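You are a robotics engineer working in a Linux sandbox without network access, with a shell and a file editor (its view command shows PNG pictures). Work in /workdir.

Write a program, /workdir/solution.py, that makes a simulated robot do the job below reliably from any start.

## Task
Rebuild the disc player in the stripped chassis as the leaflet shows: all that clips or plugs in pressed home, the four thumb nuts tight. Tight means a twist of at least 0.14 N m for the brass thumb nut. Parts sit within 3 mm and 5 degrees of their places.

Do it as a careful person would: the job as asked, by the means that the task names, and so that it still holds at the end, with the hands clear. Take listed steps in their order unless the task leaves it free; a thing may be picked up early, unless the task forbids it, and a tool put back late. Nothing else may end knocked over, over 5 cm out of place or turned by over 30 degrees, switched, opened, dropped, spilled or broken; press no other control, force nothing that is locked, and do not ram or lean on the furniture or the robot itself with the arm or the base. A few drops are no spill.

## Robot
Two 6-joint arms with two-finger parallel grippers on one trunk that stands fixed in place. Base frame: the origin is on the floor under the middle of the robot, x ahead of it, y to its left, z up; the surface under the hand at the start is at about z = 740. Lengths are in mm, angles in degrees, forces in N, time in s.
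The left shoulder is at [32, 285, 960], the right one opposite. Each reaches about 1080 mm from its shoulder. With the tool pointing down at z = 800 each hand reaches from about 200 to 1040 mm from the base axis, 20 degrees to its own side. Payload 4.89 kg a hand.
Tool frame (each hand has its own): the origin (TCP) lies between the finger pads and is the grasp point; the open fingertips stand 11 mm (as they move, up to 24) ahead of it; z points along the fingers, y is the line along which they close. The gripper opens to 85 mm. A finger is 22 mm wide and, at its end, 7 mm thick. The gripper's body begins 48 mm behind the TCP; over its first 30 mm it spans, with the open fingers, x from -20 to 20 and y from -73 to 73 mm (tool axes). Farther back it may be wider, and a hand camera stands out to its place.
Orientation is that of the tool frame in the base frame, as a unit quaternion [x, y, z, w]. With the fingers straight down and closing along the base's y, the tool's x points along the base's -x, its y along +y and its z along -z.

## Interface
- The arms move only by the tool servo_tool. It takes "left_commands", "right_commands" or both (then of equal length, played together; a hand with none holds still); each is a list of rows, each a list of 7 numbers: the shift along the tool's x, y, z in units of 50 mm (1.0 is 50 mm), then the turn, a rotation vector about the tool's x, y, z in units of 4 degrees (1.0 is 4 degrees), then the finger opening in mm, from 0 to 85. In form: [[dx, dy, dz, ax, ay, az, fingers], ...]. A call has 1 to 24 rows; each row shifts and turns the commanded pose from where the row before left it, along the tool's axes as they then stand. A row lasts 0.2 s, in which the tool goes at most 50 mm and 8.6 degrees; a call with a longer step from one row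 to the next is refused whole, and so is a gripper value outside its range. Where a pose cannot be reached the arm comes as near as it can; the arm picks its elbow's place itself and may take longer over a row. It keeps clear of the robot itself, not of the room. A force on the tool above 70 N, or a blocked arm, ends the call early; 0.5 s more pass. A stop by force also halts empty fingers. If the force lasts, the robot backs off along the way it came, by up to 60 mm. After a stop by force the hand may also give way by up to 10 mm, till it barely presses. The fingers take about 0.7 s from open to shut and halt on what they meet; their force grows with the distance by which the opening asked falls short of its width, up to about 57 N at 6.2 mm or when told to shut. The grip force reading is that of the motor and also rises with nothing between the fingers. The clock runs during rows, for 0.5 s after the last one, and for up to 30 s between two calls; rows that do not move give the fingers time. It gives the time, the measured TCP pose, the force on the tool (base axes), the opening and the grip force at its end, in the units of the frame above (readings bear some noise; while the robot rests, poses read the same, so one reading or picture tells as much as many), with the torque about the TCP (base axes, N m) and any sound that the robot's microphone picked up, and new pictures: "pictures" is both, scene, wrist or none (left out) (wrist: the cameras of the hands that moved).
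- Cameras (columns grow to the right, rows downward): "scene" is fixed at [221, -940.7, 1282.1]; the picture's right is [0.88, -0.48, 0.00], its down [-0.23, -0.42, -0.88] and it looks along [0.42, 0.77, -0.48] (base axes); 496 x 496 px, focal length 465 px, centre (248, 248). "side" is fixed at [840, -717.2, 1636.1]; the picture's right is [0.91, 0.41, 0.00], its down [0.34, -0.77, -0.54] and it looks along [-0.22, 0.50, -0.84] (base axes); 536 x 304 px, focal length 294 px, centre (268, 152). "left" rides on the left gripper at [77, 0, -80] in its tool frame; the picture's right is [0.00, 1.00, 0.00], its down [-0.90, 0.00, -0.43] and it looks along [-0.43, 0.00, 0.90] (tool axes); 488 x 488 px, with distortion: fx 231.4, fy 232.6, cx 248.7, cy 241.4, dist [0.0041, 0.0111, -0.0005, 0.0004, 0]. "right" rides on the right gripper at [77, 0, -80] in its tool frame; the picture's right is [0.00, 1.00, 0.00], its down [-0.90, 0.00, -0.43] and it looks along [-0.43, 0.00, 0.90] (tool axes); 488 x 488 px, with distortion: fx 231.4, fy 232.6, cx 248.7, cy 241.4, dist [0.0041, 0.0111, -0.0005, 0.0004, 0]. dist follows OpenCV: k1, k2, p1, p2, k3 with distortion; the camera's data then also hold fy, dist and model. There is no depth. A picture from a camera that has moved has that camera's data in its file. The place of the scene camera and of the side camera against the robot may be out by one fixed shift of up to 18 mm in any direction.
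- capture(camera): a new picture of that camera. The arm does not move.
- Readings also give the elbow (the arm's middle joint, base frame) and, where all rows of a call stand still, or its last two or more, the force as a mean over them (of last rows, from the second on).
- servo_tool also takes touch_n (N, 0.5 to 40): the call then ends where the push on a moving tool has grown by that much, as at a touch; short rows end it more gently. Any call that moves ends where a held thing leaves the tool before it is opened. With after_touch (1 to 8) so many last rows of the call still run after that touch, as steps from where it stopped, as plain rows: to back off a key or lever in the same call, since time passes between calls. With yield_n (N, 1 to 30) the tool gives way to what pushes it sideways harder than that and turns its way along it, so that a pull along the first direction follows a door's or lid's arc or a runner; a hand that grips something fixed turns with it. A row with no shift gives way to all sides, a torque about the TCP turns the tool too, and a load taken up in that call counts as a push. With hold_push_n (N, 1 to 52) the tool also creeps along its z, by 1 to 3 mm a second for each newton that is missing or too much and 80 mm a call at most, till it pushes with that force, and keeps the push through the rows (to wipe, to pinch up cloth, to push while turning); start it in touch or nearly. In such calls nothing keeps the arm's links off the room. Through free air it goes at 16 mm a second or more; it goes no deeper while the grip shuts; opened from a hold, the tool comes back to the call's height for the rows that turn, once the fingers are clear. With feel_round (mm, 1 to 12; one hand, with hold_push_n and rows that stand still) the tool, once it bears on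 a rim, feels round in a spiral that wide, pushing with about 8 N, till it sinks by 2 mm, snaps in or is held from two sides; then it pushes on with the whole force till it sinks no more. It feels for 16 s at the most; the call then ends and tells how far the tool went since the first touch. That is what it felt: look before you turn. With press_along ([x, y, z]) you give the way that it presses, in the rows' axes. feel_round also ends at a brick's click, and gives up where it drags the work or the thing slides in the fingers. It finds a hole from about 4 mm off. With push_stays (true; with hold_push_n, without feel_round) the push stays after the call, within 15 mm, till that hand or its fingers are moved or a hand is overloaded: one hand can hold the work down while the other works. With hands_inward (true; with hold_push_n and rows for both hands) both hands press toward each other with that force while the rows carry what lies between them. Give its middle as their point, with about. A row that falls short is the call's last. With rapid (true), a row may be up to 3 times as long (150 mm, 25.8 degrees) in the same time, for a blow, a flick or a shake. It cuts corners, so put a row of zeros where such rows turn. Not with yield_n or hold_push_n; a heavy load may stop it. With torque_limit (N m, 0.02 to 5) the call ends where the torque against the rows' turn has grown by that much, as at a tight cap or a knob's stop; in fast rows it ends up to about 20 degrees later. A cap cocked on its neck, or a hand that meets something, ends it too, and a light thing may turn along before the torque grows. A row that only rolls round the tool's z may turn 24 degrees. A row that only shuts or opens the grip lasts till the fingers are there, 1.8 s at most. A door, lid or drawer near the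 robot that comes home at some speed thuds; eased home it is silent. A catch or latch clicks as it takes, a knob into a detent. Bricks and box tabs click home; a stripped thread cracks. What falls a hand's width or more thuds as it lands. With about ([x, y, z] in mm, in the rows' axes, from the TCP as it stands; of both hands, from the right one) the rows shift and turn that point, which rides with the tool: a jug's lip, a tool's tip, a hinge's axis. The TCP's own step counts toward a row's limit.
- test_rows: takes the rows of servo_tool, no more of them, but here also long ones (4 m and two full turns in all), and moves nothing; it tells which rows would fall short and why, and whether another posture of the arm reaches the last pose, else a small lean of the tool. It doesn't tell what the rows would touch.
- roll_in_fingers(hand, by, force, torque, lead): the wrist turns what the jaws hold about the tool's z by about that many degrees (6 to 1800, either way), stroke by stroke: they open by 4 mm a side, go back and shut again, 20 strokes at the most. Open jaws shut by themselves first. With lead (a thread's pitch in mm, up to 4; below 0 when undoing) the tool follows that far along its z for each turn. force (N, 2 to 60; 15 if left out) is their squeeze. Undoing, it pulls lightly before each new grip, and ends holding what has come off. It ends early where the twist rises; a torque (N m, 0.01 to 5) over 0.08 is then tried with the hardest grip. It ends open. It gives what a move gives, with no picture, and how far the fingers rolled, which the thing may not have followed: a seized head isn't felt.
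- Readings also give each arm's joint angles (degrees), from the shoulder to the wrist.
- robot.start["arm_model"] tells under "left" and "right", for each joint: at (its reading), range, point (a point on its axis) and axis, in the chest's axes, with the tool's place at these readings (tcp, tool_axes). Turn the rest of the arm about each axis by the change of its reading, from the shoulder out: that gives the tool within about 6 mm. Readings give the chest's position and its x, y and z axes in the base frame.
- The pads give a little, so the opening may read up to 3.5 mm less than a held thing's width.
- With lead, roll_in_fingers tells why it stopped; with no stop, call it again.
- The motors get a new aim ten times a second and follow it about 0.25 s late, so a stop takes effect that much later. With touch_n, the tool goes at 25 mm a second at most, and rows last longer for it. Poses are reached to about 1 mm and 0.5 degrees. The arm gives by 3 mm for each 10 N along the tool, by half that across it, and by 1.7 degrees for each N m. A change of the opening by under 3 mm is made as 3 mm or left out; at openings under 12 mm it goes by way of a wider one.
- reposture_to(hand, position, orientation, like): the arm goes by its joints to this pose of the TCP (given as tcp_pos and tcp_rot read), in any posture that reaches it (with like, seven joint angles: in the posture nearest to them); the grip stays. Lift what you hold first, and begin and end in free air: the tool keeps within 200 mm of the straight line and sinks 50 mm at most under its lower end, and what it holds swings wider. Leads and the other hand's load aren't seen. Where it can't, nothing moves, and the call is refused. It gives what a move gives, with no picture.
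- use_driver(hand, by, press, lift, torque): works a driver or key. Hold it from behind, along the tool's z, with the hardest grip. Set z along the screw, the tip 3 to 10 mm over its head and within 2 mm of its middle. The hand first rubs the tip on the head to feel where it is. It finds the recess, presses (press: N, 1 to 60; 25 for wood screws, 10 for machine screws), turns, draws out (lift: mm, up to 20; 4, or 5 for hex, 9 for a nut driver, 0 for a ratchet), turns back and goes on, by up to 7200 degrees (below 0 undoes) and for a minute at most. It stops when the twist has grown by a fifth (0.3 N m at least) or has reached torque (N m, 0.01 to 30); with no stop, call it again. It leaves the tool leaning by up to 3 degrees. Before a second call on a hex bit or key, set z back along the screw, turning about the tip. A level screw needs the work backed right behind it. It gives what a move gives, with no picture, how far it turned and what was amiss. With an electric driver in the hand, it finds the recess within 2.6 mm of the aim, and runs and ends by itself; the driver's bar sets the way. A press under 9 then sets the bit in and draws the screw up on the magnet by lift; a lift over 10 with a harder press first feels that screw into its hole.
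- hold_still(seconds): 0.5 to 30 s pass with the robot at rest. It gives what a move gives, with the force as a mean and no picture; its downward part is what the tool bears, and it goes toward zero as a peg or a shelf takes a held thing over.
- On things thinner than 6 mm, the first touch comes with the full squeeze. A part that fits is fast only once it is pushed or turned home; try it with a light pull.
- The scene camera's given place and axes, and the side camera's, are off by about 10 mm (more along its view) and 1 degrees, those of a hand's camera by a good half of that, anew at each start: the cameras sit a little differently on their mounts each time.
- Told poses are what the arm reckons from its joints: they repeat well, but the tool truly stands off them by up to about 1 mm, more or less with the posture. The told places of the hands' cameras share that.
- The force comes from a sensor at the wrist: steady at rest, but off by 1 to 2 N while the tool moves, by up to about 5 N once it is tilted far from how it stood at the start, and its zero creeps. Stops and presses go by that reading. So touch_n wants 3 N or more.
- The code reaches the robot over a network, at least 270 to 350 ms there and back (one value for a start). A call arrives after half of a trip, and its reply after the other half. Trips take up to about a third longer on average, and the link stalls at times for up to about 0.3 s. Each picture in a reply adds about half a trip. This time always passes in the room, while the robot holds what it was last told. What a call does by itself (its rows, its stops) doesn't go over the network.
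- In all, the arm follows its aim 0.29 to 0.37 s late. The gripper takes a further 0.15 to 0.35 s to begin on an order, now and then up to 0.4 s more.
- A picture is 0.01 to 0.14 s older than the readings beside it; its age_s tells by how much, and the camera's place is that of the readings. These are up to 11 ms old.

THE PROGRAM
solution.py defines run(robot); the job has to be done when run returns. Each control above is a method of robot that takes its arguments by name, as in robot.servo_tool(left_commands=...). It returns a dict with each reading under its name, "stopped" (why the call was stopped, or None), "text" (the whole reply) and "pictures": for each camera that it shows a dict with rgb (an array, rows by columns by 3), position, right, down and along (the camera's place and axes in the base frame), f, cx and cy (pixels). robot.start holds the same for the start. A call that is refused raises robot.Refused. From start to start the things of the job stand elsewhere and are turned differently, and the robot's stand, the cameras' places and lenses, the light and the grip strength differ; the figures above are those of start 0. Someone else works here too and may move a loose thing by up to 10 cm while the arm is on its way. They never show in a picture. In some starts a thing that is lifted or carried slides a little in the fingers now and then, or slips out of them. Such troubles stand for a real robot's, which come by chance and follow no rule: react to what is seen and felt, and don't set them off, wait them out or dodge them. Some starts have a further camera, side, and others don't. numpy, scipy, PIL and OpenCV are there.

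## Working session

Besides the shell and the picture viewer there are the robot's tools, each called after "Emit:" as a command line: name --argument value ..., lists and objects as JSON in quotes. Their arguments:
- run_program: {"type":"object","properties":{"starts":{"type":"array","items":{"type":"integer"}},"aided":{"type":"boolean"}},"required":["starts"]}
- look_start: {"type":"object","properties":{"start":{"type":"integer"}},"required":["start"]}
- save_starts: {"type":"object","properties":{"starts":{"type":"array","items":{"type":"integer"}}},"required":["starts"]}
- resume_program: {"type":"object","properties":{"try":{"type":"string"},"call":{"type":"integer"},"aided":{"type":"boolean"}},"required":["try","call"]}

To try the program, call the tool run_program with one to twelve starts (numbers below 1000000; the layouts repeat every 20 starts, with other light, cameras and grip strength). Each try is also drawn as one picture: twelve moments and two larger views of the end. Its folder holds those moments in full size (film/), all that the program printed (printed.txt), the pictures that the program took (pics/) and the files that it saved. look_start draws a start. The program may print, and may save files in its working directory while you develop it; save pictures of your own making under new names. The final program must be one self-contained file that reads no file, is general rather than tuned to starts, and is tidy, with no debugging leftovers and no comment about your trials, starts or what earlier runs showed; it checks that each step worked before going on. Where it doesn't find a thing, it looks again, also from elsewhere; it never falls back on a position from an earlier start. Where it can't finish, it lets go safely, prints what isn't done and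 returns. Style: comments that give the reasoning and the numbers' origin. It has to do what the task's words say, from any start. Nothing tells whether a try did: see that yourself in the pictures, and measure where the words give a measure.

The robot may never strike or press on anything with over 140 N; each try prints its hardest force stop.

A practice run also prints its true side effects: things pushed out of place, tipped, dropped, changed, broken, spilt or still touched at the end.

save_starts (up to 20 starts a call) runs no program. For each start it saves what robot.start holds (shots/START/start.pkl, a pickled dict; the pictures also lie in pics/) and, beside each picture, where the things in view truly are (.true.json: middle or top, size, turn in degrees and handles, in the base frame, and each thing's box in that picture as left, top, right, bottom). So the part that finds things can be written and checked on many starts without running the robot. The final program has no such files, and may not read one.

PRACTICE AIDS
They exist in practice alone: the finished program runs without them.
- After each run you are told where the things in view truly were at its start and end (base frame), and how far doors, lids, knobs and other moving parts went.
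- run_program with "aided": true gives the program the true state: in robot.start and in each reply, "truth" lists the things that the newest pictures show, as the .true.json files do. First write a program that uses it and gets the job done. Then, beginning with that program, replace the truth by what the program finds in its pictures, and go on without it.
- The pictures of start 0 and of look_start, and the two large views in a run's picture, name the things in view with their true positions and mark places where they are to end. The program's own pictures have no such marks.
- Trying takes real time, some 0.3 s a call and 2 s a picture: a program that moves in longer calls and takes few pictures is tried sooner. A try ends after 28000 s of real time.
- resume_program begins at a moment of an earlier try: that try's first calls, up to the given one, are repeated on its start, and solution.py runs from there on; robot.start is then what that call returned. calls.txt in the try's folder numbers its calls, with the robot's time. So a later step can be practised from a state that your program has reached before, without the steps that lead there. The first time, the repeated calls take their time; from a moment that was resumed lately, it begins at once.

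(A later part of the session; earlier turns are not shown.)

```bash
cd /workdir && cat src/e_arm.py src/f_workplace.py src/g_looking.py
```

```text
# ---------------------------------------------------------------------------------------------
# One arm: its kinematics, its moves and its camera
# ---------------------------------------------------------------------------------------------

DOWN = pose(rotation=np.diag([-1.0, 1.0, -1.0]))  # fingers down, camera toward the robot


class Trouble(Exception):
    """A step did not work out; it may be tried again."""


class Lost(Trouble):
    """The part is not where it was thought to be."""


class Stuck(Exception):
    """A step did not work out, and trying it again would not help."""


class Eye:
    """A hand camera: told is its pose on the tool as reported, mount the correction to that,
    cast the mat's hue in its pictures."""

    def __init__(self, told):
        self.told, self.mount, self.cast = told, np.eye(4), np.array([-0.2, 0.03])

    @property
    def on_tool(self):
        return self.told @ self.mount


class Arm:
    # Read off robot.start["arm_model"]: link lengths, and how far the upper arm, the forearm
    # and the wrist stand toward the robot's middle from the first joint's axis.
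    UPPER, FORE, WRIST, TOOL = 425, 392, 100, 242
    INSETS = 138, 7, 134

    def __init__(self, robot, side):
        self.robot, self.side = robot, side
        self.sign = 1 if side == "left" else -1
        model = robot.start["arm_model"][side]
        self.root = np.add(robot.start["chest position"], model["point"][0])
        self.limits = np.delete(np.array(model["range"]), 2, axis=0) + (4, -4)  # the third is fixed
        self.snaps, self.bent = 0, False
        self.read(robot.start)
        self.aim, self.jaw = self.tool, min(self.opening, 85)
        self.eye = Eye(inverse(self.tool) @ told_place(robot.start["pictures"][side]))

    def read(self, reply):
        self.reply = reply
        self.tool = pose(reply[self.side + "_tcp_pos"],
                         Rotation.from_quat(reply[self.side + "_tcp_rot"]).as_matrix())
        self.opening = reply[self.side + "_opening"]
        self.force = np.array(reply[self.side + "_contact_force"])
        self.listen(reply)

    def listen(self, reply):
        self.snaps += any(line.startswith("heard") and "snap" in line for line in reply["text"].splitlines())

    def joints(self, tool):
        """The six joint angles for a tool pose, elbow up and wrist behind; None if out of reach."""
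        wrist = tool[:3, 3] - self.TOOL * tool[:3, 2] - self.root
        radius = np.hypot(*wrist[:2])
        if radius < self.INSETS[2] + 30:
            return None
        heading = np.arctan2(wrist[1], wrist[0]) + self.sign * np.arcsin(self.INSETS[2] / radius)
        ahead = np.array([np.cos(heading), np.sin(heading), 0])
        left = np.cross(Z, ahead)
        link = unit(np.cross(tool[:3, 2], left))
        x, z = (wrist - self.WRIST * link) @ np.array([ahead, Z]).T
        cosine = (x * x + z * z - self.UPPER ** 2 - self.FORE ** 2) / (2 * self.UPPER * self.FORE)
        if abs(cosine) > 0.985:  # a straight elbow cannot follow small moves
            return None
        elbow = np.arccos(cosine)
        shoulder = np.arctan2(x, z) - np.arctan2(self.FORE * np.sin(elbow), self.UPPER + self.FORE * cosine)
        found = np.degrees([-self.sign * heading, shoulder, elbow,
                            shoulder + elbow + np.arctan2(link[2], link @ ahead),
                            np.arccos(-self.sign * tool[:3, 2] @ left),
                            -self.sign * np.arctan2(link @ tool[:3, 1], -link @ tool[:3, 0])])
        within = (found > self.limits[:, 0]) & (found < self.limits[:, 1])
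        return found if within.all() and 25 < found[4] < 155 else None  # the wrist locks at 0 and 180

    def chain(self, joints):
        """The tool pose at these joint angles, and balls (x, y, z, radius) that cover the arm."""
        frame = pose(self.root) @ turn(Z, -self.sign * joints[0])
        upper = frame @ turn(Y, joints[1])
        fore = upper @ shift(0, 0, self.UPPER) @ turn(Y, joints[2])
        link = fore @ shift(0, -self.sign * self.INSETS[2], self.FORE) @ turn(Y, -joints[3])
        wrist = link @ shift(self.WRIST, 0, 0) @ turn(X, self.sign * (joints[4] - 90))
        tool = wrist @ shift(0, 0, -self.TOOL) @ turn(Z, self.sign * joints[5]) @ DOWN
        a, b, c = -self.sign * np.array(self.INSETS)
        spans = [(upper, (0, a, 150), (0, a, self.UPPER), 62), (fore, (0, b, 0), (0, b, self.FORE), 48),
                 (fore, (0, self.sign * 10, 0), (0, a, 0), 62),
                 (fore, (0, self.sign * 14, self.FORE - 70), (0, self.sign * 14, self.FORE), 50),
                 (fore, (0, 0, self.FORE), (0, c, self.FORE), 46),
                 (link, (-20, 0, 0), (self.WRIST, 0, 0), 46), (wrist, (0, 0, 20), (0, 0, -60), 46)]
        return tool, np.vstack([np.c_[apply(place, np.linspace(start, end, 8)), np.full(8, radius)]
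                                for place, start, end, radius in spans])

    def rows(self, poses, jaw, stride):
        """servo_tool's rows through these poses: at most stride mm and 8.3 degrees each."""
        rows, last = [], self.aim
        for goal in poses:
            step = step_of(inverse(last) @ goal)
            count = max(1, int(np.ceil(max(np.linalg.norm(step[:3]) / stride, np.linalg.norm(step[3:]) / 8.3))))
            start = last
            for k in range(1, count + 1):
                here = start @ twist(step * k / count)
                rows.append(([*(step_of(inverse(last) @ here) / (50, 50, 50, 4, 4, 4)), jaw], here))
                last = here
        return rows

    def move(self, poses, jaw=None, stride=48, rest=0, look=False, **options):
        """Moves through the poses and rests for some rows. Tells whether it got to the end."""
        self.jaw = self.jaw if jaw is None else float(np.clip(jaw, 0, 85))
        rows = self.rows(list(poses) + [poses[-1] if poses else self.aim] * rest, self.jaw, stride)
        while rows:
            now, rows = rows[:24], rows[24:]
            self.read(self.robot.servo_tool(**{self.side + "_commands": [row for row, _ in now]},
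                                            pictures="wrist" if look and not rows else "none", **options))
            self.aim = now[-1][1]
            if self.reply["stopped"] or re.search("out of reach|leant on", self.reply["text"]):
                self.aim = self.tool
                if "left the tool" in (self.reply["stopped"] or ""):
                    raise Lost("it slipped out of the fingers")
                return False
        distance, degrees = apart(self.aim, self.tool)
        pushing, free = "hold_push_n" in options, np.linalg.norm(self.force) < 6
        if pushing or (free and (self.bent or distance > 3 or degrees > 1.5)):
            self.aim = self.tool  # the robot has shifted its own aim
        self.bent = pushing or (self.bent and not free)
        return True

    def settle(self, goal, within, yaw=None):
        """Nudges the tool toward a pose, and if a tolerance is given, its yaw as well. The joints
        move in steps worth about 1 mm, so a small nudge does nothing or too much, and it may take a few."""
        for _ in range(4):
            miss = goal[:3, 3] - self.tool[:3, 3]
            degrees = step_of(goal @ inverse(self.tool))[5] if yaw else 0
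            if (np.abs(miss) < within).all() and abs(degrees) <= (yaw or 0):
                break
            self.move([pose(self.aim[:3, 3] + 0.6 * miss, (turn(Z, 0.6 * degrees) @ self.aim)[:3, :3])])

    def lower(self, distance, force=5, **options):
        """Goes straight down, at 10 mm a second, till it touches. Tells whether it did."""
        return not self.move([moved(self.aim, -distance * Z)], stride=2, touch_n=force, **options)

    def push(self, force, **options):
        """Presses straight down, however the tool leans. Under load the arm bends sideways, by
        1 mm for each 7 N, so it first gives way to what is left of that from the last push."""
        aside = self.force * (1, 1, 0) / 7 * (self.bent and "feel_round" not in options)
        self.move([moved(self.aim, aside)], rest=3, hold_push_n=force, press_along=list(-self.aim[2, :3]), **options)

    def roll(self, degrees, torque, lead):
        """Screws on what the fingers hold, and leaves them open. Tells whether the twist rose to
        the torque, and how far they rolled."""
        self.read(self.robot.roll_in_fingers(hand=self.side, by=degrees, torque=torque, lead=lead))
        self.aim, self.jaw = self.tool, self.opening
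        text = self.reply["text"]
        return "rose to the torque" in text, abs(float(re.search(r"rolled: (\S+)", text)[1]))

    def view(self):
        """The picture that came with the last move, or a new one."""
        reply = self.reply
        if self.side not in (reply.get("pictures") or {}):
            reply = self.robot.capture(camera=self.side)
            self.listen(reply)
        return View(reply["pictures"][self.side], self.eye, self.opening)
# ---------------------------------------------------------------------------------------------
# The workplace as the program knows it, and ways through it
# ---------------------------------------------------------------------------------------------

CRUISE = 80  # height of the lowest point on long ways: the finished player is 65 mm high


@dataclass(eq=False)
class Part:
    kind: Kind
    place: object = None  # its pose; None while it has not been found
    home: bool = False


def gap(tool, opening, things, limit, load=None):
    """The room left round the hand and its load (solid, pose in the tool), up to limit."""
    moving = [(hand(round(opening)), tool)] + ([(load[0], tool @ load[1])] if load else [])
    for one, other in itertools.product(moving, things):
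        limit = clearance(one, other, limit)
        if limit < -2:
            break
    return limit


class Workplace:
    def __init__(self):
        # The frame is where the chassis stood at first; the chassis itself is loose and may shift.
        self.frame = self.chassis = shift(650, 0, BENCH + MAT_THICKNESS)  # until it has been seen
        self.leaflet = LEAFLET_PLACE
        self.parts = [Part(KINDS[step.name]) for step in STEPS]

    def fixtures(self):
        return ([(solid, self.frame) for solid in (GROUND, HOLDERS, FURNITURE)]
                + [(CHASSIS, self.chassis), (LEAFLET, self.frame @ self.leaflet)])

    def move_chassis(self, place):
        for part in self.parts:
            if part.home:
                part.place = place @ inverse(self.chassis) @ part.place
        self.chassis = place

    def things(self, but=()):
        return self.fixtures() + [(part.kind.solid, part.place) for part in self.parts
                                  if part.place is not None and part not in but]

    def free_spot(self, side, but, rank=0):
        """The point on one half of the mat that has the most room round it; with a rank, the
        next best ones that lie elsewhere."""
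        spots = apply(self.frame, [(x, side * y, 12) for x in range(-70, 161, 15) for y in range(240, 391, 15)])
        room = np.min([solid.distance(apply(inverse(place), spots)) for solid, place in self.things(but)[1:]], axis=0)
        merit = np.minimum(room, 90) - np.abs(spots[:, 0] - 650) / 20
        for _ in range(rank):
            merit[np.linalg.norm(spots - spots[merit.argmax()], axis=1) < 70] = -np.inf
        return spots[merit.argmax()] - 12 * Z

    def reaches(self, arm, tool):
        """Whether the arm gets to this pose with its links clear of the furniture."""
        joints = arm.joints(tool)
        if joints is None:
            return False
        balls = arm.chain(joints)[1]
        return not any((solid.distance(apply(inverse(place), balls[:, :3])) < balls[:, 3] + 8).any()
                       for solid, place in self.fixtures())

    def free(self, arm, tool, opening, things, room, load=None):
        """Whether the arm gets to this pose with so much room round the hand and its load."""
        return self.reaches(arm, tool) and gap(tool, opening, things, room, load) >= room

    def aloft(self, arm, tool, load, height):
        """The pose lifted till all of hand and load is this far over the mat."""
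        moving = [(hand(40), tool)] + ([(load[0], tool @ load[1])] if load else [])
        lowest = min(solid.bottom(place) for solid, place in moving)
        lifted = moved(tool, Z * max(0, self.frame[2, 3] + height - lowest))
        inward = unit((arm.root - tool[:3, 3]) * (1, 1, 0))
        for back in (0, 30, 60):  # far out, the arm has to draw in to get up
            if arm.joints(moved(lifted, inward * back)) is not None:
                return moved(lifted, inward * back)
        return lifted

    def route(self, arm, start, goal, *conditions):
        """Poses that lead from start to goal in free air, or None. Near the shelf the arm may
        have to go round by the middle of its half of the mat."""
        way = self.leg(arm, start, goal, *conditions)
        if way is None:
            hub = self.frame @ shift(40, arm.sign * 220, 190) @ DOWN
            there = self.leg(arm, start, hub, *conditions)
            on = there and self.leg(arm, hub, goal, *conditions)
            way = on and there + on
        return way

    def leg(self, arm, start, goal, opening, things, load=None):
        """Up, over and down. The middle part runs evenly in the joints, which keeps it inside
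        their ranges."""
        near = apart(start, goal)[0] < 130
        for height, room in [(0, 12)] * int(near) + [(CRUISE, 2), (CRUISE + 70, 2)]:
            up, over = (self.aloft(arm, end, load, height) for end in (start, goal))
            ends = arm.joints(up), arm.joints(over)
            if ends[0] is None or ends[1] is None:
                continue
            count = int(max(apart(up, over)[0] / 42, np.abs(ends[1] - ends[0]).max() / 7.5)) + 1
            middle = [arm.chain(joints)[0] for joints in np.linspace(*ends, count + 1)[1:-1]]
            halves = [a @ twist(step_of(inverse(a) @ b) * share) for a, b in ((start, up), (over, goal))
                      for share in (0.3, 0.6, 1.0) if apart(a, b)[0] > 1]
            if all(self.free(arm, each, opening, things, room, load) for each in halves + middle):
                # The arm lags its aim by about 0.3 s; a second row at a corner keeps it square.
                return ([up, up] * int(apart(start, up)[0] > 1) + middle
                        + [over, over] * int(apart(over, goal)[0] > 1) + [goal])
        return None
# ---------------------------------------------------------------------------------------------
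# Looking round: the chassis, the cameras' seats and the loose parts
# ---------------------------------------------------------------------------------------------

# Where loose parts are looked for, in the player's frame: left of the chassis, right, behind.
AREAS = {1: ((-340, 130), (300, 530)), -1: ((-340, -530), (300, -130)), 0: ((90, -280), (240, 320))}


class Looking:
    def __init__(self, robot):
        self.robot, self.room = robot, Workplace()
        self.arms = {arm.sign: arm for arm in (Arm(robot, "left"), Arm(robot, "right"))}
        self.active = None

    def travel(self, arm, goal, jaw=None, load=None, but=(), look=False):
        """Takes an arm to a pose through free air. Only one arm at a time is over the bench."""
        if self.active not in (None, arm):
            self.park(self.active)
        self.active = arm
        opening = arm.opening if jaw is None else jaw
        way = self.room.route(arm, arm.aim, goal, min(opening, 85), self.room.things(but), load)
        if way is None:
            raise Trouble("no free way for the arm")
        if load:  # it comes down by feel, since things may have been moved
            arrived = arm.move(way[:-1], stride=30) and arm.move([goal], stride=5, rest=1, look=look, touch_n=12)
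        else:
            arrived = arm.move(way, jaw, rest=1, look=look)
        if not arrived:
            raise Trouble("the arm was stopped on its way")

    def park(self, arm):
        self.active = None
        self.travel(arm, shift(400, arm.sign * 330, 1000) @ DOWN)
        self.active = None

    def look_from(self, arm, camera, yaw=0, tilt=12, jaw=85):
        """A view with the camera at or near this point of the player's frame, or None.

        The camera looks 25 degrees toward the fingers, so a tool tilted by 12 degrees sees what
        lies under it best; where that is too far out, the tool leans the other way."""
        frame, things = self.room.frame, self.room.things()
        options = itertools.product((0, -12, -24, -36), (0, -30, -60, -90, 30), (0, -30, -60, -90))
        for lean, dx, dy in sorted(options, key=lambda each: np.hypot(*each[1:]) - 2 * each[0]):
            tool = frame @ turn(Z, yaw) @ turn(Y, tilt + lean) @ DOWN
            spot = apply(frame, np.add(camera, (dx, arm.sign * dy, 0)))
            tool = moved(tool, spot - (tool @ arm.eye.on_tool)[:3, 3])
            if self.room.free(arm, tool, jaw, things, 8) and self.room.route(arm, arm.aim, tool, 85, things):
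                self.travel(arm, tool, jaw, look=True)
                return arm.view()
        return None

    def get_bearings(self, arm):
        """Finds the chassis and corrects the arm's camera by it. Returns the views taken."""
        views = [View(self.robot.start["pictures"][arm.side], arm.eye, self.robot.start[arm.side + "_opening"])]
        for x, y in ((590, 60), (500, 0), (680, 0), (590, 200)):
            self.travel(arm, shift(x, arm.sign * y, 1040) @ DOWN, 85, look=True)
            views.append(arm.view())
            find_fingers(arm.eye, views[-2:])
            frame, worth = find_chassis(views[-1:])
            if worth > 0.24:  # a chassis scores over 0.3
                break
        else:
            raise Trouble("the chassis was not found")
        self.room.frame = self.room.chassis = frame
        for camera, yaw, tilt, jaw in (((-90, 20), 0, 0, 60), ((-20, 160), -75, 0, 25),
                                       ((0, -30), 75, 0, 85), ((-140, 120), 0, -12, 85)):
            views.append(self.look_from(arm, (camera[0], arm.sign * camera[1], 200), arm.sign * yaw, tilt, jaw))
        views = [view for view in views[1:] if view]
        self.room.frame = self.room.chassis = calibrate(arm.eye, views, frame)[0]
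        find_cast(arm.eye, views, self.room.frame)
        return views

    def see_chassis(self, arm):
        """Finds the chassis anew from above, in case it has been shifted."""
        room = self.room
        x, y, _ = (inverse(room.frame) @ room.chassis)[:3, 3]
        views = list(filter(None, (self.look_from(arm, (x - 60, y + dy, 260)) for dy in (-60, 60))))
        parts = [(part.kind.solid, inverse(room.chassis) @ part.place) for part in room.parts if part.home]
        for place in (room.chassis, find_chassis(views)[0]) if views else ():
            for reach in (14, 6):
                place, worth = fit(CHASSIS, place, views, leeway(LEVEL, (4, 4, 0.3), (0.01, 0.01, 1)),
                                   [(solid, place @ each) for solid, each in parts], reach)
            if worth > 0.3:
                return room.move_chassis(place)

    def sweep(self, arm, height=220, offset=0):
        """Views that show each spot on an arm's side of the bench from two places or more."""
        stations = [(-240, 270), (-100, 270), (40, 270), (110, 120 + 40 * arm.sign), (180, 270),
                    (180, 400), (40, 400), (-100, 400), (-240, 400)]
        views = [self.look_from(arm, (x + offset, arm.sign * (y - offset), height)) for x, y in stations]
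        return [view for view in views if view]

    def find(self, parts, views, area, inside=False):
        """Looks for these parts in an area of the player's frame, and notes those that show.
        For the bench the chassis is blanked out of the pictures, so its inside is searched apart."""
        room, hiders = self.room, [(LEAFLET, self.room.frame @ self.room.leaflet)]
        ways = [(Relief(views, room.frame, area, hiders + [(CHASSIS, room.chassis)]), on_the_bench)]
        if inside:
            ways.append((Relief(views, room.frame, area, hiders), in_the_chassis))
        for kind in KINDS.values():
            wanted = [part for part in parts if part.kind is kind and part.place is None]
            things = [each for each in room.things() if each[0] not in (GROUND, FURNITURE)]
            found = [each for way in ways if wanted for each in search(kind, len(wanted), *way, views, things)]
            for part, (_, place) in zip(wanted, sorted(found, key=first, reverse=True)):
                part.place = place

    def look_round(self, parts, spot):
        """Looks for these parts within 130 mm of a point: a thing is moved by 100 mm at most."""
        x, y, _ = apply(inverse(self.room.frame), spot)
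        arm = self.arms[1 if y > 0 else -1]
        views = [self.look_from(arm, (x + dx, y + dy, 200)) for dx, dy in ((-70, -60), (-70, 60), (50, 60), (50, -60))]
        self.find(parts, [view for view in views if view], ((x - 130, y - 130), (x + 130, y + 130)), True)

    def look_again(self, parts, height):
        """Looks for these parts all over the bench, from other places than the survey's."""
        for side, arm in self.arms.items():
            if any(part.place is None for part in parts):
                self.find(parts, self.sweep(arm, height, 35), AREAS[side])
        for x, y in ((130, 130), (130, -90), (0, 90), (0, -90), (-190, 0)):
            if any(part.place is None for part in parts):
                self.look_round(parts, apply(self.room.frame, (x, y, 0)))

    def survey(self):
        self.park(self.arms[-1])
        over, swept = [], {}
        for side, arm in self.arms.items():
            over += self.get_bearings(arm)
            swept[side] = self.sweep(arm)
        room = self.room
        swept[0] = over + [view for side in self.arms for view in swept[side]
                           if apply(inverse(room.frame), view.camera[:3, 3]) @ (1, -side / 2, 0) > -130]
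        worth, leaflet = find_leaflet(swept[0], room.frame)
        if worth > 0.4:
            room.leaflet = inverse(room.frame) @ leaflet
        for side in (0, 1, -1):
            self.find([part for part in room.parts if part.kind.side == side], swept[side], AREAS[side])
        for side in (1, -1):
            if any(part.place is None for part in room.parts):
                self.find(room.parts, swept[side], AREAS[side])
```

```bash
cd /workdir && cat src/h_handling.py
```

```text
# ---------------------------------------------------------------------------------------------
# Taking parts up and putting them down
# ---------------------------------------------------------------------------------------------

STEEPEST = -np.cos(np.radians(62))  # the tool leans no farther from straight down
ACROSS = 240  # farther over the robot's middle, an arm would meet the other one


@dataclass(eq=False)
class Goal:
    place: np.ndarray
    cost: float
    kind: str  # "seat", "holder", "mat" or "drag"


@dataclass(eq=False)
class Plan:
    cost: float
    part: Part
    arm: Arm
    grip: Grip
    start: np.ndarray  # the part's pose, as the twin or spin that the grip is meant for
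    opening: float  # of the fingers as they come down
    goal: Goal
    hold: object = None  # the part's pose in the tool, while it is held


def cheapest(plans):
    return min(filter(None, plans), key=lambda plan: plan.cost, default=None)


def back(tool, distance):
    return tool @ shift(0, 0, -distance)


class Handling(Looking):
    def strain(self, arm, tool):
        """A cost for the arm's posture: a turned wrist, a stretched elbow, a reach across."""
        joints = arm.joints(tool)
        if joints is None or arm.joints(back(tool, 45)) is None or arm.sign * tool[1, 3] < -ACROSS:
            return np.inf
        across_middle = -arm.sign * apply(inverse(self.room.frame), tool[:3, 3])[1]
        return ((joints[5] / 130) ** 2 + (max(0, 45 - joints[2]) / 25) ** 2
                + max(0, across_middle - 60) / 60 + (angle(tool[:3, 2], -Z) / 50) ** 2)

    def clears_ground(self, tool, opening):
        """The fingertips may brush the ground, but must miss the mat's edge."""
        return gap(moved(tool, 1.7 * Z), opening, [(GROUND, self.room.frame)], 1) >= 1

    def room_to_open(self, arm, tool, width, things, slacks):
        """The best opening for fingers that come to or leave this pose, and a cost for how
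        tight it is there; each slack is a gap between a pad and the part."""
        best = np.inf, None
        if (not all(self.room.reaches(arm, back(tool, distance)) for distance in (30, 0))
                or gap(tool, width, things[1:], 0) < -1):
            return best
        for slack in slacks:
            opening = min(width + 2 * slack, 85)
            least = 4 if self.clears_ground(tool, opening) else 0
            for distance in (0, 12, 30):
                least = gap(back(tool, distance), opening, things[1:], least) if least > 0 else least
            if least > 0:
                best = min(best, (2 / (least + 0.5) + 2 / slack - 0.7, opening))
            if least >= 4:
                break
        return best

    def plan(self, part, goals, shunned=(), shallower=0):
        """The cheapest way to take a part up and let it go at one of the goals, or None.
        Tool poses like the shunned ones have failed before, and cost more."""
        kind, things, best = part.kind, self.room.things(but=[part]), None
        starts, ways = kind.spun(part.place, 7.5 if shallower else 15, self.room.frame[:3, 0]), []
        for grip in (replace(grip, tool=back(grip.tool, shallower)) for grip in kind.grips if grip.spare >= shallower):
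            wanted = [goal for goal in goals if (grip.seats or goal.kind != "seat")
                      and (goal.place @ grip.tool)[2, 2] < STEEPEST]
            upright = [start for start in starts if wanted and (start @ grip.tool)[2, 2] < STEEPEST
                       and all(self.clears_ground(start @ grip.tool, grip.width + more) for more in (0, 3))]
            for arm in self.arms.values():
                takes = [(self.strain(arm, start @ grip.tool) + grip.cost, start) for start in upright]
                takes = [(cost + sum(2 * (apart(start @ grip.tool, each)[1] < 20) for each in shunned), start)
                         for cost, start in takes if cost < np.inf]
                ends = sorted(((goal.cost + self.strain(arm, goal.place @ grip.tool), goal)
                               for goal in wanted if takes), key=first)
                ways += [(cost + ends[0][0], cost, arm, grip, start, ends) for cost, start in takes]
        leaving = {}
        for bound, cost, arm, grip, start, ends in sorted(ways, key=first):
            if bound >= (best.cost if best else np.inf):
                break
            tight, opening = self.room_to_open(arm, start @ grip.tool, grip.width, things, (6, 4, 2.5, 1.5))
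            for end, goal in ends:
                if cost + tight + end >= (best.cost if best else np.inf):
                    break
                if (arm, grip, goal) not in leaving:
                    tool = moved(goal.place @ grip.tool, grip.short * Z)
                    leaving[arm, grip, goal] = self.room_to_open(arm, tool, grip.width, things, (2,))[0]
                total = cost + tight + end + leaving[arm, grip, goal]
                if total < (best.cost if best else np.inf):
                    best = Plan(total, part, arm, grip, start, opening, goal)
        return best

    def resting_places(self, part, rank=0):
        """Goals for a part that cannot go from where it lies to its seat: upright, which for
        the tuner is in its holder, or failing that any way up on a free piece of the mat."""
        kind, goals = part.kind, []
        if kind.solid is TUNER:
            goals += [Goal(self.room.frame @ TUNER_HOLDER @ each, 0, "holder") for each in (LEVEL, HALF_TURN)]
        for side, (k, (rest, _)) in itertools.product(self.arms, enumerate(kind.rests)):
            if k or kind.solid not in (TUNER, DISPLAY):  # these two cannot stand by themselves
                lying = rest @ pose(-kind.solid.centre)
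                lying = moved(lying, -Z * kind.solid.bottom(lying))
                spot = pose(self.room.free_spot(side, [part], rank))
                goals += [Goal(spot @ turn(Z, yaw) @ each, 6 if k else 0, "mat") for yaw in range(0, 360, 30)
                          for each in (kind.spun(lying, 90) if k else [lying])]
        return goals

    def plan_drag(self, part):
        """For a part that no grip suits: a plan to drag it under the tips of the shut fingers to
        where it can be gripped, or at least has more room. None if there is none."""
        solid, lying, things = part.kind.solid, part.place, self.room.things(but=[part])
        middle, top = apply(lying, solid.centre), apply(lying, solid.creases(1)[0])[:, 2].max()
        lengthwise = lying[:3, solid.size.argmax()] * solid.size.max()
        tools = [shift(*(middle + share * lengthwise)[:2], top + fingertip(0)) @ turn(Z, yaw) @ DOWN @ shift(aside, 0, 0)
                 for aside in (0, -7, 7) for share in (0, -0.25, 0.25) for yaw in range(0, 360, 15)]
        tools = [(arm, tool) for tool in tools for arm in self.arms.values()
                 if self.strain(arm, tool) < 4 and self.room.free(arm, tool, 0, things, 1.5)]

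        def room(way, things, limit):  # lifted a little, or the ground under it would count
            return min(clearance((solid, moved(lying, way + 2 * Z)), thing, limit) for thing in things)

        goals, plans, far_fetched = self.resting_places(part), [], 100
        for length, heading in itertools.product((30, 70, 120), range(0, 360, 30)):
            if not heading and any(plan.cost < far_fetched for plan in plans):
                break
            ways = [each * turn(Z, heading)[:3, 0] for each in np.linspace(6, length, length // 10)]
            if min(room(way, things, 0) for way in ways) < room(0, things, 0) - 0.3:
                continue
            arm, tool = next(((arm, tool) for arm, tool in tools
                              if all(self.room.free(arm, moved(tool, way), 0, things, 1) for way in ways)), (None, None))
            goal = Goal(moved(lying, ways[-1]), 0, "drag")
            part.place = goal.place
            onward = arm and self.plan(part, goals)
            part.place = lying
            gain = room(ways[-1], things[1:], 40) - room(0, things[1:], 40)
            if onward or (arm and gain > 3):
                grip = Grip(inverse(lying) @ tool, 0, 0, False, 0, 0)
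                plans.append(Plan(onward.cost if onward else 2 * far_fetched - gain, part, arm, grip, lying, 0, goal))
        return cheapest(plans)

    def drag(self, plan):
        """Presses with 4 N: the rubber tips then grip a part better than the bench does."""
        arm, way = plan.arm, (plan.goal.place - plan.start)[:3, 3] * (1, 1, 0)
        self.travel(arm, moved(plan.start @ plan.grip.tool, 12 * Z), 0)
        arm.lower(15, 3)
        arm.move([moved(arm.aim, way)], stride=2, hold_push_n=4)
        arm.move([moved(arm.aim, 25 * Z)], stride=5)
        plan.part.place = None
        self.look_round([plan.part], plan.start[:3, 3] + way / 2)

    def close_views(self, arm, tool):
        """Two views of a grip's place, taken with the hand turned as for the grip: the arm's own
        errors are then the same in the pictures as in the grip."""
        things, views = self.room.things(), []
        for offsets in ([(-60, 0, -55), (0, 55, -50), (0, -55, -50), (-30, 0, -70), (0, 0, -80)],
                        [(0, 0, -30), (0, 0, -40)]):
            for spot, jaw in ((tool @ shift(*offset), jaw) for jaw in (85, 45) for offset in offsets):
                if self.room.free(arm, spot, jaw, things, 5) and self.room.route(arm, arm.aim, spot, jaw, things):
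                    self.travel(arm, spot, jaw, look=True)
                    views.append(arm.view())
                    break
        if not views:
            raise Trouble("there is no place to look from")
        return views

    def close_look(self, plan):
        """Measures the part's pose from near by. Tells whether the plan still suits it."""
        part, kind = plan.part, plan.part.kind
        others, lean = self.room.things(but=[part])[1:], min(4, 150 / kind.solid.extent)
        views, guesses, tries = [], kind.mistakes(part.place), []
        if kind.solid is PANEL:  # from over its middle, neither its face nor its ends show
            ends = apply(inverse(self.room.frame) @ part.place, [(0, -110, 0), (0, 110, 0)])
            views = list(filter(None, (self.look_from(plan.arm, (x - 110, y, 200), tilt=0) for x, y, _ in ends)))
            guesses = [by_its_buttons(part.place, views, others)]
        views += self.close_views(plan.arm, plan.start @ plan.grip.tool)
        for k, place in enumerate(guesses):
            for reach in (12, 5):
                freedom = leeway(upright_at(kind.solid, place), (1.5, 1.5, 1), [lean] * 3)
                place, worth = fit(kind.solid, place, views, freedom, others, reach)
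            tries.append((worth + 0.3 * likeness(kind.solid, place, views, others) - 0.04 * bool(k), worth, place))
        score, worth, place = max(tries, key=first)
        if score < 0.3:
            raise Lost("it is not where it was")
        if kind.solid is NUT:
            place = by_its_hole(place, views)
        # Two views give a small part's height and lean less well than the surface under it does.
        # Laid flat, a fit loses up to 0.07 of its worth; over 0.12 if the part really leans.
        flat = kind.settled(place, self.room.frame[2, 3])
        if flat is not None:
            freedom = leeway(upright_at(kind.solid, flat), (1, 1, 0.15), (0.05, 0.05, lean))
            flat, flat_worth = fit(kind.solid, flat, views, freedom, others, 6)
            place = flat if flat_worth > worth - 0.09 else place
        distance, degrees = kind.apart(place, part.place)
        part.place = place
        plan.start = kind.nearest(part.place, plan.start)
        return distance < 4 and degrees < 10

    def take(self, plan):
        """Comes down on the part, shuts the fingers and lifts it."""
        arm, grip = plan.arm, plan.grip
        tool = plan.start @ grip.tool
        arm.move([back(tool, 25)], plan.opening, rest=2)
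        if not arm.move([tool], stride=5, touch_n=6) and apart(arm.tool, tool)[0] > 2.5:
            raise Lost("the fingers met something")
        arm.settle(tool, (1.2, 1.2, 0.7))
        hold = inverse(arm.tool) @ plan.start
        arm.move([], 0, rest=3)
        # The pads give by up to 3.5 mm, and a damper by 3 mm more.
        if not max(grip.width - 6.5, 1.5) < arm.opening < grip.width + 1.5:
            arm.move([], plan.opening, rest=1)
            raise Lost("the fingers did not close on it")
        if not arm.move([moved(arm.aim, 20 * Z)], stride=5, touch_n=25):
            arm.lower(20)
            arm.move([], plan.opening, rest=1)
            raise Lost("it does not come free")
        plan.hold = shift(0, -(hold @ grip.tool)[1, 3], 0) @ hold  # the pads draw it to their middle

    def see_held(self, plan, view):
        """Corrects the held part's pose in the tool by a picture. It may sit as it was gripped,
        have sagged and turned between the pads, or have slid any way between them. One view
        tells little about distance, so a wider guess has to fit clearly better."""
        solid, place, tries = plan.part.kind.solid, view.tool @ plan.hold, []
        pinch = inverse(plan.hold) @ shift(0, 0, fingertip(plan.arm.opening) - 5)
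        sag = leeway(pinch, (0.15, 0.15, 0.15), (0.1, 3, 0.5))
        sag[:3, 2] = 3 * place[2, :3]
        for freedom, reach, doubt in ((leeway(pinch, (0.15, 0.15, 0.15), (0.1, 0.3, 0.5)), 6, 0), (sag, 24, 0.05),
                                      (leeway(pinch, (2, 0.2, 3), (0.2, 5, 0.7)), 28, 0.11)):
            found, worth = fit(solid, place, [view], freedom, (), reach)
            if not doubt or worth > 0.33:  # a squeezed damper fits no guess well
                tries.append((worth - doubt, found))
        plan.hold = inverse(view.tool) @ max(tries, key=first)[1]

    def bring_over(self, plan, place, height):
        """Carries the part to a height over a pose. Returns a view from there."""
        self.travel(plan.arm, moved(place, height * Z) @ inverse(plan.hold),
                    load=(plan.part.kind.solid, plan.hold), but=[plan.part], look=True)
        view = plan.arm.view()
        self.see_held(plan, view)
        return view

    def put_down(self, plan, place, short):
        """Sets the part down at a pose; the fingers may meet the ground short of it."""
        arm = plan.arm
        self.bring_over(plan, place, short + 30)
        arm.move([moved(place, (short + 12) * Z) @ inverse(plan.hold)], stride=5, touch_n=6)
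        arm.lower(18, 4)
        plan.part.place = place
        self.let_go(plan)

    def let_go(self, plan):
        plan.arm.move([], plan.grip.width + 4.5, rest=2)
        plan.hold = None
        plan.arm.move([back(plan.arm.aim, 30)], stride=10, look=True)
```

```bash
cd /workdir && cat src/i_fitting.py src/j_job.py; cat dev/harness.py dev/sm.py
```

```text
# ---------------------------------------------------------------------------------------------
# Putting parts in
# ---------------------------------------------------------------------------------------------

TIGHT = 0.2  # N m: the task's 0.14 and a margin for the wrist sensor's noise
PITCH = 0.8  # the studs are M5


class Fitting(Handling):
    def carrier(self, step):
        return next((part for part in self.room.parts if part.kind.name == step.carrier), None)

    def seat(self, step):
        carrier = self.carrier(step)
        return (carrier.place if carrier else self.room.chassis) @ pose(step.seat)

    def see_seat(self, step, view, others):
        """Corrects the poses of the chassis and of the part's carrier by a view from over the seat."""
        room, carrier = self.room, self.carrier(step)
        things = [each for each in others if each[0] not in (GROUND, CHASSIS)]
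        for shifts, turns, reach in (((1, 1, 0.3), 0.2, 8), ((5, 5, 0.3), 1, 24)):
            place, worth = fit(CHASSIS, room.chassis, [view], leeway(LEVEL, shifts, (0.02, 0.02, turns)), things, reach)
            if worth > 0.3:
                break
        else:
            raise Trouble("the chassis is not where it was")
        room.move_chassis(place)
        if carrier:
            carrier.place, _ = fit(carrier.kind.solid, carrier.place, [view], leeway(LEVEL, (0.5, 0.5, 0.3), (0.02, 0.02, 0.15)),
                                   [each for each in others[1:] if each[0] is not carrier.kind.solid], 6)

    def line_up(self, step, plan):
        """Brings a held part just over its seat or holder. Returns the tool's pose with the part in it."""
        arm, kind, goal = plan.arm, plan.part.kind, plan.goal
        view = self.bring_over(plan, goal.place, kind.entry + 14)
        if goal.kind == "seat":
            turned = inverse(self.seat(step)) @ goal.place
            self.see_seat(step, view, self.room.things(but=[plan.part]) + [(kind.solid, view.tool @ plan.hold)])
            goal.place = self.seat(step) @ turned
        seated = kind.nearest(goal.place, arm.tool @ plan.hold) @ inverse(plan.hold)
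        over = moved(seated, Z * (kind.entry + 2.5))
        arm.move([over], stride=5, touch_n=6)
        arm.settle(over, (0.4, 0.4, 1.5))
        return seated

    def find_wall(self, arm, seat, hold):
        """The panel has 0.6 mm to spare at either end, and pivots in the fingers if one lands on a
        side wall. So one end is dipped between the walls (44 mm high, their ribs 30) and slid
        along until it meets its own; then the other end follows. Returns the seat as felt."""
        end = shift(0, PANEL.size[1] / 2, 0)
        tipped, along = seat @ shift(0, 0, 37) @ end @ turn(X, -2.5) @ inverse(end) @ inverse(hold), seat[:3, 1]
        arm.move([moved(tipped, 11 * Z - 5 * along), moved(tipped, -5 * along)], stride=3, touch_n=5)
        if arm.move([moved(tipped, 6 * along)], stride=0.7, touch_n=4):
            raise Trouble("the side wall was not felt")
        seat = moved(seat, along * (along @ (arm.tool - tipped)[:3, 3]))
        arm.move([seat @ shift(0, 0.2, 37) @ inverse(hold)], stride=2)
        arm.settle(seat @ shift(0, -0.6, 36) @ inverse(hold), (0.4, 0.4, 2), yaw=0.12)
        return seat @ shift(0, -0.6, 0)

    def sink(self, arm, seated, rest, end, force):
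        """Lowers a held part toward end over its seat. Where it sticks it gets a push, and then
        feels round for the way in. Tells whether it got down to about rest over its seat."""
        mark, idle = np.inf, 0
        for action in itertools.islice(itertools.cycle("lpf"), 15):
            if action == "l":
                arm.lower(arm.tool[2, 3] - seated[2, 3] - end)
            elif action == "p" or not idle:
                arm.push(force)
            else:
                arm.push(force, feel_round=3)
            height = arm.tool[2, 3] - seated[2, 3]
            mark, idle = (height, 0) if height < mark - 2 else (mark, idle + 1)
            if height < rest + 2 or idle > 5:
                break
        return height < rest + 2

    def insert(self, step, plan):
        """Takes the held part down to its clips, its thread or its seat. Returns the tool's pose
        with the part right home."""
        arm, kind, short = plan.arm, plan.part.kind, plan.grip.short
        force = 20 if kind.solid is FUSE else 10  # it would roll off its clips if only laid on them
        for _ in range(3):
            seated = self.line_up(step, plan)
            # Fingers that cannot follow stop at the same height however deep they hold the part.
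            deeper = max(0, (seated @ plan.hold @ plan.grip.tool - seated)[2, 3])
            rest = max(short and short + deeper, kind.catch * (plan.goal.kind == "seat"))
            if kind.solid is PANEL:  # once well between its ribs, it is safe to let go
                seated, rest = self.find_wall(arm, seated @ plan.hold, plan.hold) @ inverse(plan.hold), 5
            if self.sink(arm, seated, rest, short - 2 if short else -4, force):
                # Feeling round may have dragged the loose chassis along.
                drag = (arm.tool - seated)[:3, 3] * (1, 1, 0)
                if plan.goal.kind == "seat" and np.linalg.norm(drag) > 2.5:
                    self.room.move_chassis(moved(self.room.chassis, drag))
                    return moved(seated, drag)
                return seated
            arm.move([moved(arm.aim, Z * (seated[2, 3] + plan.part.kind.entry + 14 - arm.tool[2, 3]))], stride=8)
        raise Trouble("it does not go in")

    def press(self, arm, forces, lowest):
        """Raises the push step by step until a clip snaps: the jolt that follows is about twice
        the push. Gives up where the tool sinks below lowest, as when the fingers slide."""
        snaps = arm.snaps
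        for force in forces:
            arm.push(force)
            if arm.snaps > snaps or arm.tool[2, 3] < lowest or arm.reply["stopped"]:
                break

    def press_top(self, arm, part, forces):
        """Presses on a part with the tips of the shut fingers, then draws back to look."""
        things = self.room.things(but=[part])
        tools = [part.place @ grip.tool for grip in grips(*part.kind.top, 0)]
        tool = min(tools, key=lambda each: self.strain(arm, each) + apart(each, arm.aim)[1] / 90 - gap(each, 0, things, 2))
        over = moved(tool, Z * (part.kind.catch + 7))
        self.travel(arm, moved(over, 12 * Z), 0)
        arm.move([over], stride=5, touch_n=5)
        arm.settle(over, (0.8, 0.8, 2))
        if not arm.lower(part.kind.catch + 10):
            raise Lost("it is not felt at its seat")
        self.press(arm, forces, tool[2, 3] - 2)
        arm.move([moved(arm.aim, (10 + 0.45 * arm.force[2]) * Z)])  # the arm first unbends
        arm.move([moved(arm.aim, 20 * Z)], 50, rest=1, look=True)

    def see_seated(self, step, plan, up):
        """How far over its seat the newest view shows a part, which may be as much as up."""
        part, solid, view = plan.part, plan.part.kind.solid, plan.arm.view()
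        with contextlib.suppress(Trouble):
            turned = inverse(self.seat(step)) @ part.place
            self.see_seat(step, view, self.room.things())
            part.place = self.seat(step) @ turned
        freedom = leeway(upright_at(solid, part.place), (0.5, 0.5, 1.5), [min(2, 60 / solid.extent)] * 3)
        others = self.room.things(but=[part])[1:]
        place, worth = max((fit(solid, moved(part.place, height * Z), [view], freedom, others, 8)
                            for height in np.arange(0, up + 1, 3.0)), key=lambda each: each[1])
        if worth < 0.18:  # a black part against the dark notch still gets 0.25
            raise Lost("it does not show at its seat")
        return (apply(place, solid.centre) - apply(part.place, solid.centre))[2]

    def screw_on(self, plan, seated):
        """Runs a nut down its stud, some six turns. It is tight when a further try at the full
        twist hardly turns it."""
        arm = plan.arm
        arm.roll(450, TIGHT, PITCH)
        plan.hold = None
        for _ in range(7):
            # Once the thread has taken, the fingers stay at one height and let the nut sink between
            # them. They creep as they roll, so they are set back each time.
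            level = pose(seated[:3, 3] + plan.grip.short * Z, (swing(arm.tool[:3, 2], -Z) @ arm.tool)[:3, :3])
            if arm.opening < plan.grip.width:
                arm.move([], plan.grip.width + 9, rest=2)
            arm.move([level], stride=2, touch_n=5)
            arm.settle(level, (0.8, 0.8, 0.7))
            tight, degrees = arm.roll(900, TIGHT, PITCH / 100)  # only with a lead does it tell why it stopped
            if degrees < 15:
                break
        arm.move([back(arm.aim, 30)], stride=10, look=True)
        return tight

    def put_in(self, step, plan):
        """Seats the held part, and presses or screws it home. What clips in is home when it has
        been heard to snap; the rest when it shows at the height of its seat."""
        arm, part, kind, short, snaps = plan.arm, plan.part, plan.part.kind, plan.grip.short, plan.arm.snaps
        seated = self.insert(step, plan)
        part.place = seated @ plan.hold
        if kind.solid is NUT:
            tight = self.screw_on(plan, seated)
            part.home = self.see_seated(step, plan, kind.catch) < 2.5 and tight
            if not part.home:
                raise Stuck("it did not come tight on its seat")
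            return
        if not short and arm.snaps == snaps:
            # Over about 40 N the fingers slide; what merely drops in gets one light push.
            self.press(arm, range(10, 35, 6) if kind.catch else [10], seated[2, 3] - 1.5)
        self.let_go(plan)
        for presses_left in range(5 if kind.top else 0, -1, -1):
            height = 0 if arm.snaps > snaps else self.see_seated(step, plan, max(kind.catch, short))
            part.home = arm.snaps > snaps if kind.catch else height < 2.5
            if part.home:
                return
            if presses_left:
                self.press_top(arm, part, range(8 if short else 28, 53, 4) if kind.catch else [10, 20])
        part.place = moved(part.place, height * Z)
        raise Trouble("it did not go home")
# ---------------------------------------------------------------------------------------------
# The job
# ---------------------------------------------------------------------------------------------

class Job(Fitting):
    plan_in_hand = None

    def choose(self, step, shunned):
        """The best next move for a step: a part of its kind to the seat, or else to a place
        from which it can get there. Shallower grips and dragging are the last resorts."""
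        kind = KINDS[step.name]
        loose = [part for part in self.room.parts if part.kind is kind and not part.home and part.place is not None]
        seats = [Goal(place, 0, "seat") for place in kind.spun(self.seat(step), 30)
                 if kind.solid is not FUSE or place[2, 2] > 0.99]
        plans = [self.plan(part, seats, shunned) for part in loose]
        for shallower, rank in itertools.product((0, 0.7, 1.5, 3), range(3)):
            if not any(plans):
                plans = [self.way_round(part, self.resting_places(part, rank), seats, shunned, shallower)
                         for part in loose]
        return cheapest(plans) or cheapest(map(self.plan_drag, loose))

    def way_round(self, part, goals, seats, *conditions):
        """The best move to one of these resting places from which the part can go on to its
        seat, at once or by way of a better resting place. None if there is none."""
        lying = part.place
        while plan := self.plan(part, goals, *conditions):
            goal, part.place = plan.goal, plan.goal.place
            better = [each for each in goals if each.cost < goal.cost]
            onward = self.plan(part, seats) or self.way_round(part, better, seats)
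            part.place = lying
            if onward:
                break
            goals = [each for each in goals if max(part.kind.apart(each.place, goal.place)) > 1]
        return plan

    def move_part(self, step, plan):
        if plan.goal.kind == "drag":
            return self.drag(plan)
        self.take(plan)
        if plan.goal.kind == "mat":
            self.put_down(plan, plan.goal.place, plan.grip.short)
        elif plan.goal.kind == "holder":
            plan.part.place = self.insert(step, plan) @ plan.hold
            self.let_go(plan)
        else:
            self.put_in(step, plan)

    def put_back(self, plan):
        """Sets a held part down where it was taken, or else on a free piece of the mat."""
        solid = plan.part.kind.solid
        spot = self.room.free_spot(plan.arm.sign, but=[plan.part])
        elsewhere = moved(plan.start, spot - (*apply(plan.start, solid.centre)[:2], solid.bottom(plan.start)))
        for place in (plan.start, elsewhere):
            try:
                return self.put_down(plan, place, 0)
            except Lost:
                raise
            except Trouble:
                self.draw_back(plan.arm)
        raise Stuck("it cannot be set down")

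    def recover(self, plan, lost):
        """Frees the hand after a failed move, and finds out where the part and the chassis are now."""
        arm, part, carried = plan.arm, plan.part, plan.hold is not None
        if carried and arm.opening > 1.5:
            with contextlib.suppress(Lost):
                self.draw_back(arm)
                self.put_back(plan)
            lost = plan.hold is not None
        spot = arm.tool[:3, 3] if plan.hold is not None or part.place is None else part.place[:3, 3]
        plan.hold = None
        self.draw_back(arm)
        with contextlib.suppress(Trouble):
            if lost:
                part.place = None
                self.look_round([part], spot)
            elif carried:
                self.see_chassis(arm)

    def draw_back(self, arm):
        """Takes the hand out of any tight place, by the way it came."""
        if arm is self.active and arm.tool[2, 3] < self.room.frame[2, 3] + 110:
            arm.move([back(arm.aim, 30)], stride=5, touch_n=20)

    def look_anew(self, step, heights):
        """When no move is in sight: looks for the step's parts all over, from the next of these heights."""
        if not heights:
            raise Stuck("it was not found, or cannot be taken as it lies")
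        wanted = [part for part in self.room.parts if part.kind.name == step.name and not part.home]
        for part in wanted:
            part.place = None
        self.look_again(wanted, heights.pop(0))

    def carry_out(self, step):
        """Tries a step until it is done. Turning a part over may take three moves by itself."""
        shunned, heights = [], [170, 260]
        for _ in range(14):
            plan = self.plan_in_hand = self.choose(step, shunned)
            try:
                if plan is None:
                    self.look_anew(step, heights)
                    continue
                if plan.part.kind.solid is PANEL:  # its far ends need the chassis's yaw to 0.2 degrees
                    self.see_chassis(plan.arm)
                if self.close_look(plan):
                    self.move_part(step, plan)
            except Trouble as trouble:
                print(f"{step.name}: {trouble}")
                if plan:
                    shunned.append(plan.start @ plan.grip.tool)
                    self.recover(plan, isinstance(trouble, Lost))
            if plan and plan.part.home:
                return
        raise Stuck("it failed too often")

    def work(self):
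        self.survey()
        self.look_again(self.room.parts, 170)
        for step in STEPS:
            self.carry_out(step)

    def leave(self):
        """Sets down whatever is still held, and takes the hands away."""
        plan, arm = self.plan_in_hand, self.active
        if plan and plan.hold is not None:
            with contextlib.suppress(Trouble):
                arm.lower(max(arm.tool[2, 3] - BENCH, 1), 4)
            self.let_go(plan)
        if arm:
            try:
                self.park(arm)
            except Trouble:
                arm.move([moved(arm.aim, 100 * Z)], stride=5, touch_n=15)


def run(robot):
    job = Job(robot)
    try:
        job.work()
    except (Trouble, Stuck, robot.Refused) as reason:
        print(f"Gave up: {reason}.")
    job.leave()
    left = [part.kind.name for part in job.room.parts if not part.home]
    print("Not done: " + ", ".join(left) if left else "The player is rebuilt.")
# development only: logs calls and fits, saves checkpoints
exec(open('/workdir/dev/all.py').read())
import re,traceback,copy
VERBOSE=[0];LOG=open('log.txt','w');T0=time.time();NAMES={id(v):k for k,v in list(globals().items()) if isinstance(v,Solid)}
def log(*a): print(*a,file=LOG,flush=True)
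def r1(x,n=1): return str(np.round(np.asarray(x,float),n).tolist()).replace(' ','')
class Proxy:
    def __init__(s,robot,n=0): s.r=robot;s.n=n;s.start=robot.start;s.Refused=robot.Refused;s.job=None;s.truth={};s.last=[];s.jaw=0
    def __getattr__(s,name):
        f=getattr(s.r,name)
        def g(**k):
            s.n+=1
            try: r=f(**k)
            except Exception as e: log(s.n,name,'REFUSED',e);raise
            s.last=r.get('truth') or s.last
            h=k.get('hand') or ('left' if 'left_commands' in k else 'right' if 'right_commands' in k else None)
            if h and (VERBOSE[0] or r['stopped'] or 'heard' in r['text'] or len(k)>2 or name!='servo_tool' or 'reach' in r['text'] or abs(k[h+'_commands'][-1][6]-s.jaw)>1):
                s.jaw=k[h+'_commands'][-1][6] if name=='servo_tool' else -9
                rows=k.get(h+'_commands');o={a:b for a,b in k.items() if a not in(h+'_commands','pictures','hand','press_along')}
                txt=' | '.join(l for l in r['text'].split('\n') if not re.match(r'(t|left[_ ][\w \']*|right[_ ][\w \']*|chest \w+|picture.*|truth|stops so far|hardest press[^:]*):',l) and l.strip())
                F=s.job.room.frame if s.job else np.eye(4)
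                log(f"  {s.n} t{r['t']:.0f} {h[0]}",name if not rows else f'{len(rows)}r j{rows[-1][6]:.0f}',o or '','@',r1(apply(inverse(F),r[h+'_tcp_pos'])),'F',r1(r[h+'_contact_force']),'M',r1(r[h+'_moment'],2),'o',r[h+'_opening'],r[h+'_finger_force'],re.sub(r'stopped in row (\d+) \(\w+ hand\):',r'r\1',txt)[:500].replace('the force on the tool changed by as much as was asked; the commanded pose now lies on the row\'s line, as far along as the tool got','TOUCH'))
            return r
        return g
_fit=fit;SHOW=[0];NPIC=[0]
def fit(solid,place,views,freedom,things=(),reach=12):
    p,w=_fit(solid,place,views,freedom,things,reach)
    if SHOW[0]:
        NPIC[0]+=1;c=pose(solid.centre)
        log(f'    fit#{NPIC[0]}',NAMES.get(id(solid)),len(views),'v d',r1(apply(p,solid.centre)-apply(place,solid.centre),2),r1(step_of(p@inverse(place))[3:]),f'w {w:.2f}')
        pickle.dump((NAMES.get(id(solid)),place,p,freedom,[(NAMES.get(id(a)),b) for a,b in things],[dict(vars(v),smooth=None,eye=vars(v.eye).copy(),rgb=cv2.imencode('.png',v.rgb)[1]) for v in views]),open(f'fit{NPIC[0]}.pkl','wb'))
    return p,w
def quiet(f):
    def g(*a,**k):
        old=SHOW[0];SHOW[0]=0
        try: return f(*a,**k)
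        finally: SHOW[0]=old
    return g
search=quiet(search);find_chassis=quiet(find_chassis);find_leaflet=quiet(find_leaflet)
def save(job,tag):
    n=job.robot.n
    st=dict(n=n,frame=job.room.frame,chassis=job.room.chassis,leaflet=job.room.leaflet,parts=[(p.place,p.home) for p in job.room.parts],active=job.active and job.active.sign,
      arms={s:dict(eye=vars(a.eye).copy(),aim=a.aim,jaw=a.jaw,root=a.root,limits=a.limits) for s,a in job.arms.items()},model=job.robot.start['arm_model'],extra={k:v for k,v in vars(job).items() if k not in('robot','room','arms','active')} and None)
    pickle.dump(st,open(f'ck{n}.pkl','wb'));log('CHECKPOINT',n,tag,f'real {time.time()-T0:.0f} cpu {time.process_time():.0f}')
def load(cls,robot,path):
    st=pickle.load(open(path,'rb'));px=Proxy(robot,st['n']);px.start=dict(robot.start);px.start['arm_model']=st['model']
    fake=dict(position=[0,0,0],right=[1,0,0],down=[0,1,0],along=[0,0,1]);px.start['pictures']=dict(left=fake,right=fake)
    job=cls(px);px.job=job;job.room.frame=st['frame'];job.room.chassis=st.get('chassis',st['frame']);job.room.leaflet=st['leaflet'];job.active=job.arms.get(st['active'])
    for p,(a,b) in zip(job.room.parts,st['parts']): p.place,p.home=a,b
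    for s,a in job.arms.items():
        d=st['arms'][s];vars(a.eye).update(d['eye']);a.aim=d['aim'] if apart(d['aim'],a.tool)[0]<3 else a.tool;a.jaw=d['jaw']
    return job
def parts(job):
    for p in job.room.parts: log('   ',p.kind.name,p.place is not None and (r1(apply(inverse(job.room.frame)@p.place,p.kind.solid.centre)),'tilt',round(angle(p.place[:3,2],Z))),p.home)
def traced(cls,name,check=False):
    f=getattr(cls,name)
    def g(self,*a,**k):
        if check: save(self,name+' '+' '.join(str(getattr(getattr(x,'kind',x),'name',x))[:40] for x in a[:1]))
        else: log('>',name,*[getattr(getattr(x,'kind',x),'name','') for x in a])
        try: return f(self,*a,**k)
        except Trouble as e:
            if not hasattr(e,'told'): log('! TROUBLE',name,e);e.told=1
            raise
    setattr(cls,name,g)
# python dev/sm.py RUN_DIR... : one line per step: plans, troubles, time
import sys,re
for d in sys.argv[1:]:
    L=open(f'/workdir/runs/{d}/log.txt').read().split('\n');out=[];real=''
    for i,l in enumerate(L):
        if l.startswith('CHECKPOINT'):
            w=l.split();real=' '.join(w[-4:])
            if w[2]=='step': out.append([f'{w[3]}{w[4][:4]}@{w[1]}'])
        elif not out: 
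            if 'look_again' in l and 'False' in l: print('  ',l.strip())
        elif l.startswith('PLAN'): m=re.search(r'(\w)\w+ open \S+ grip (\S+) -> (\w)',l);out[-1].append(''.join(m.groups()) if m else 'NONE')
        elif re.match(r'[a-z][a-z ]+: ',l): out[-1].append('['+l.split(': ',1)[1][:28]+']')
        elif 'seen False' in l: out[-1].append('replan')
        elif 'sunk False' in l: out[-1].append('nosink')
        elif re.match(r'\w*(Error|Stuck|Trouble|Lost|Refused)\w*:',l): out[-1].append('!!'+l[:60])
        elif re.search(r'force on the tool (was|rose|went|above)|blocked|cracks|thud',l): out[-1].append('<'+(re.search(r'thud|crack|blocked',l) or ['force'])[0]+'>')
    print(d,real,'|',' '.join(o[0]+':'+'>'.join(o[1:]) for o in out if len(o)>2 or 'ALL' in sys.argv),[l for l in L if l.startswith('RESULT')][0][:40] if any(l.startswith('RESULT') for l in L) else '')
```

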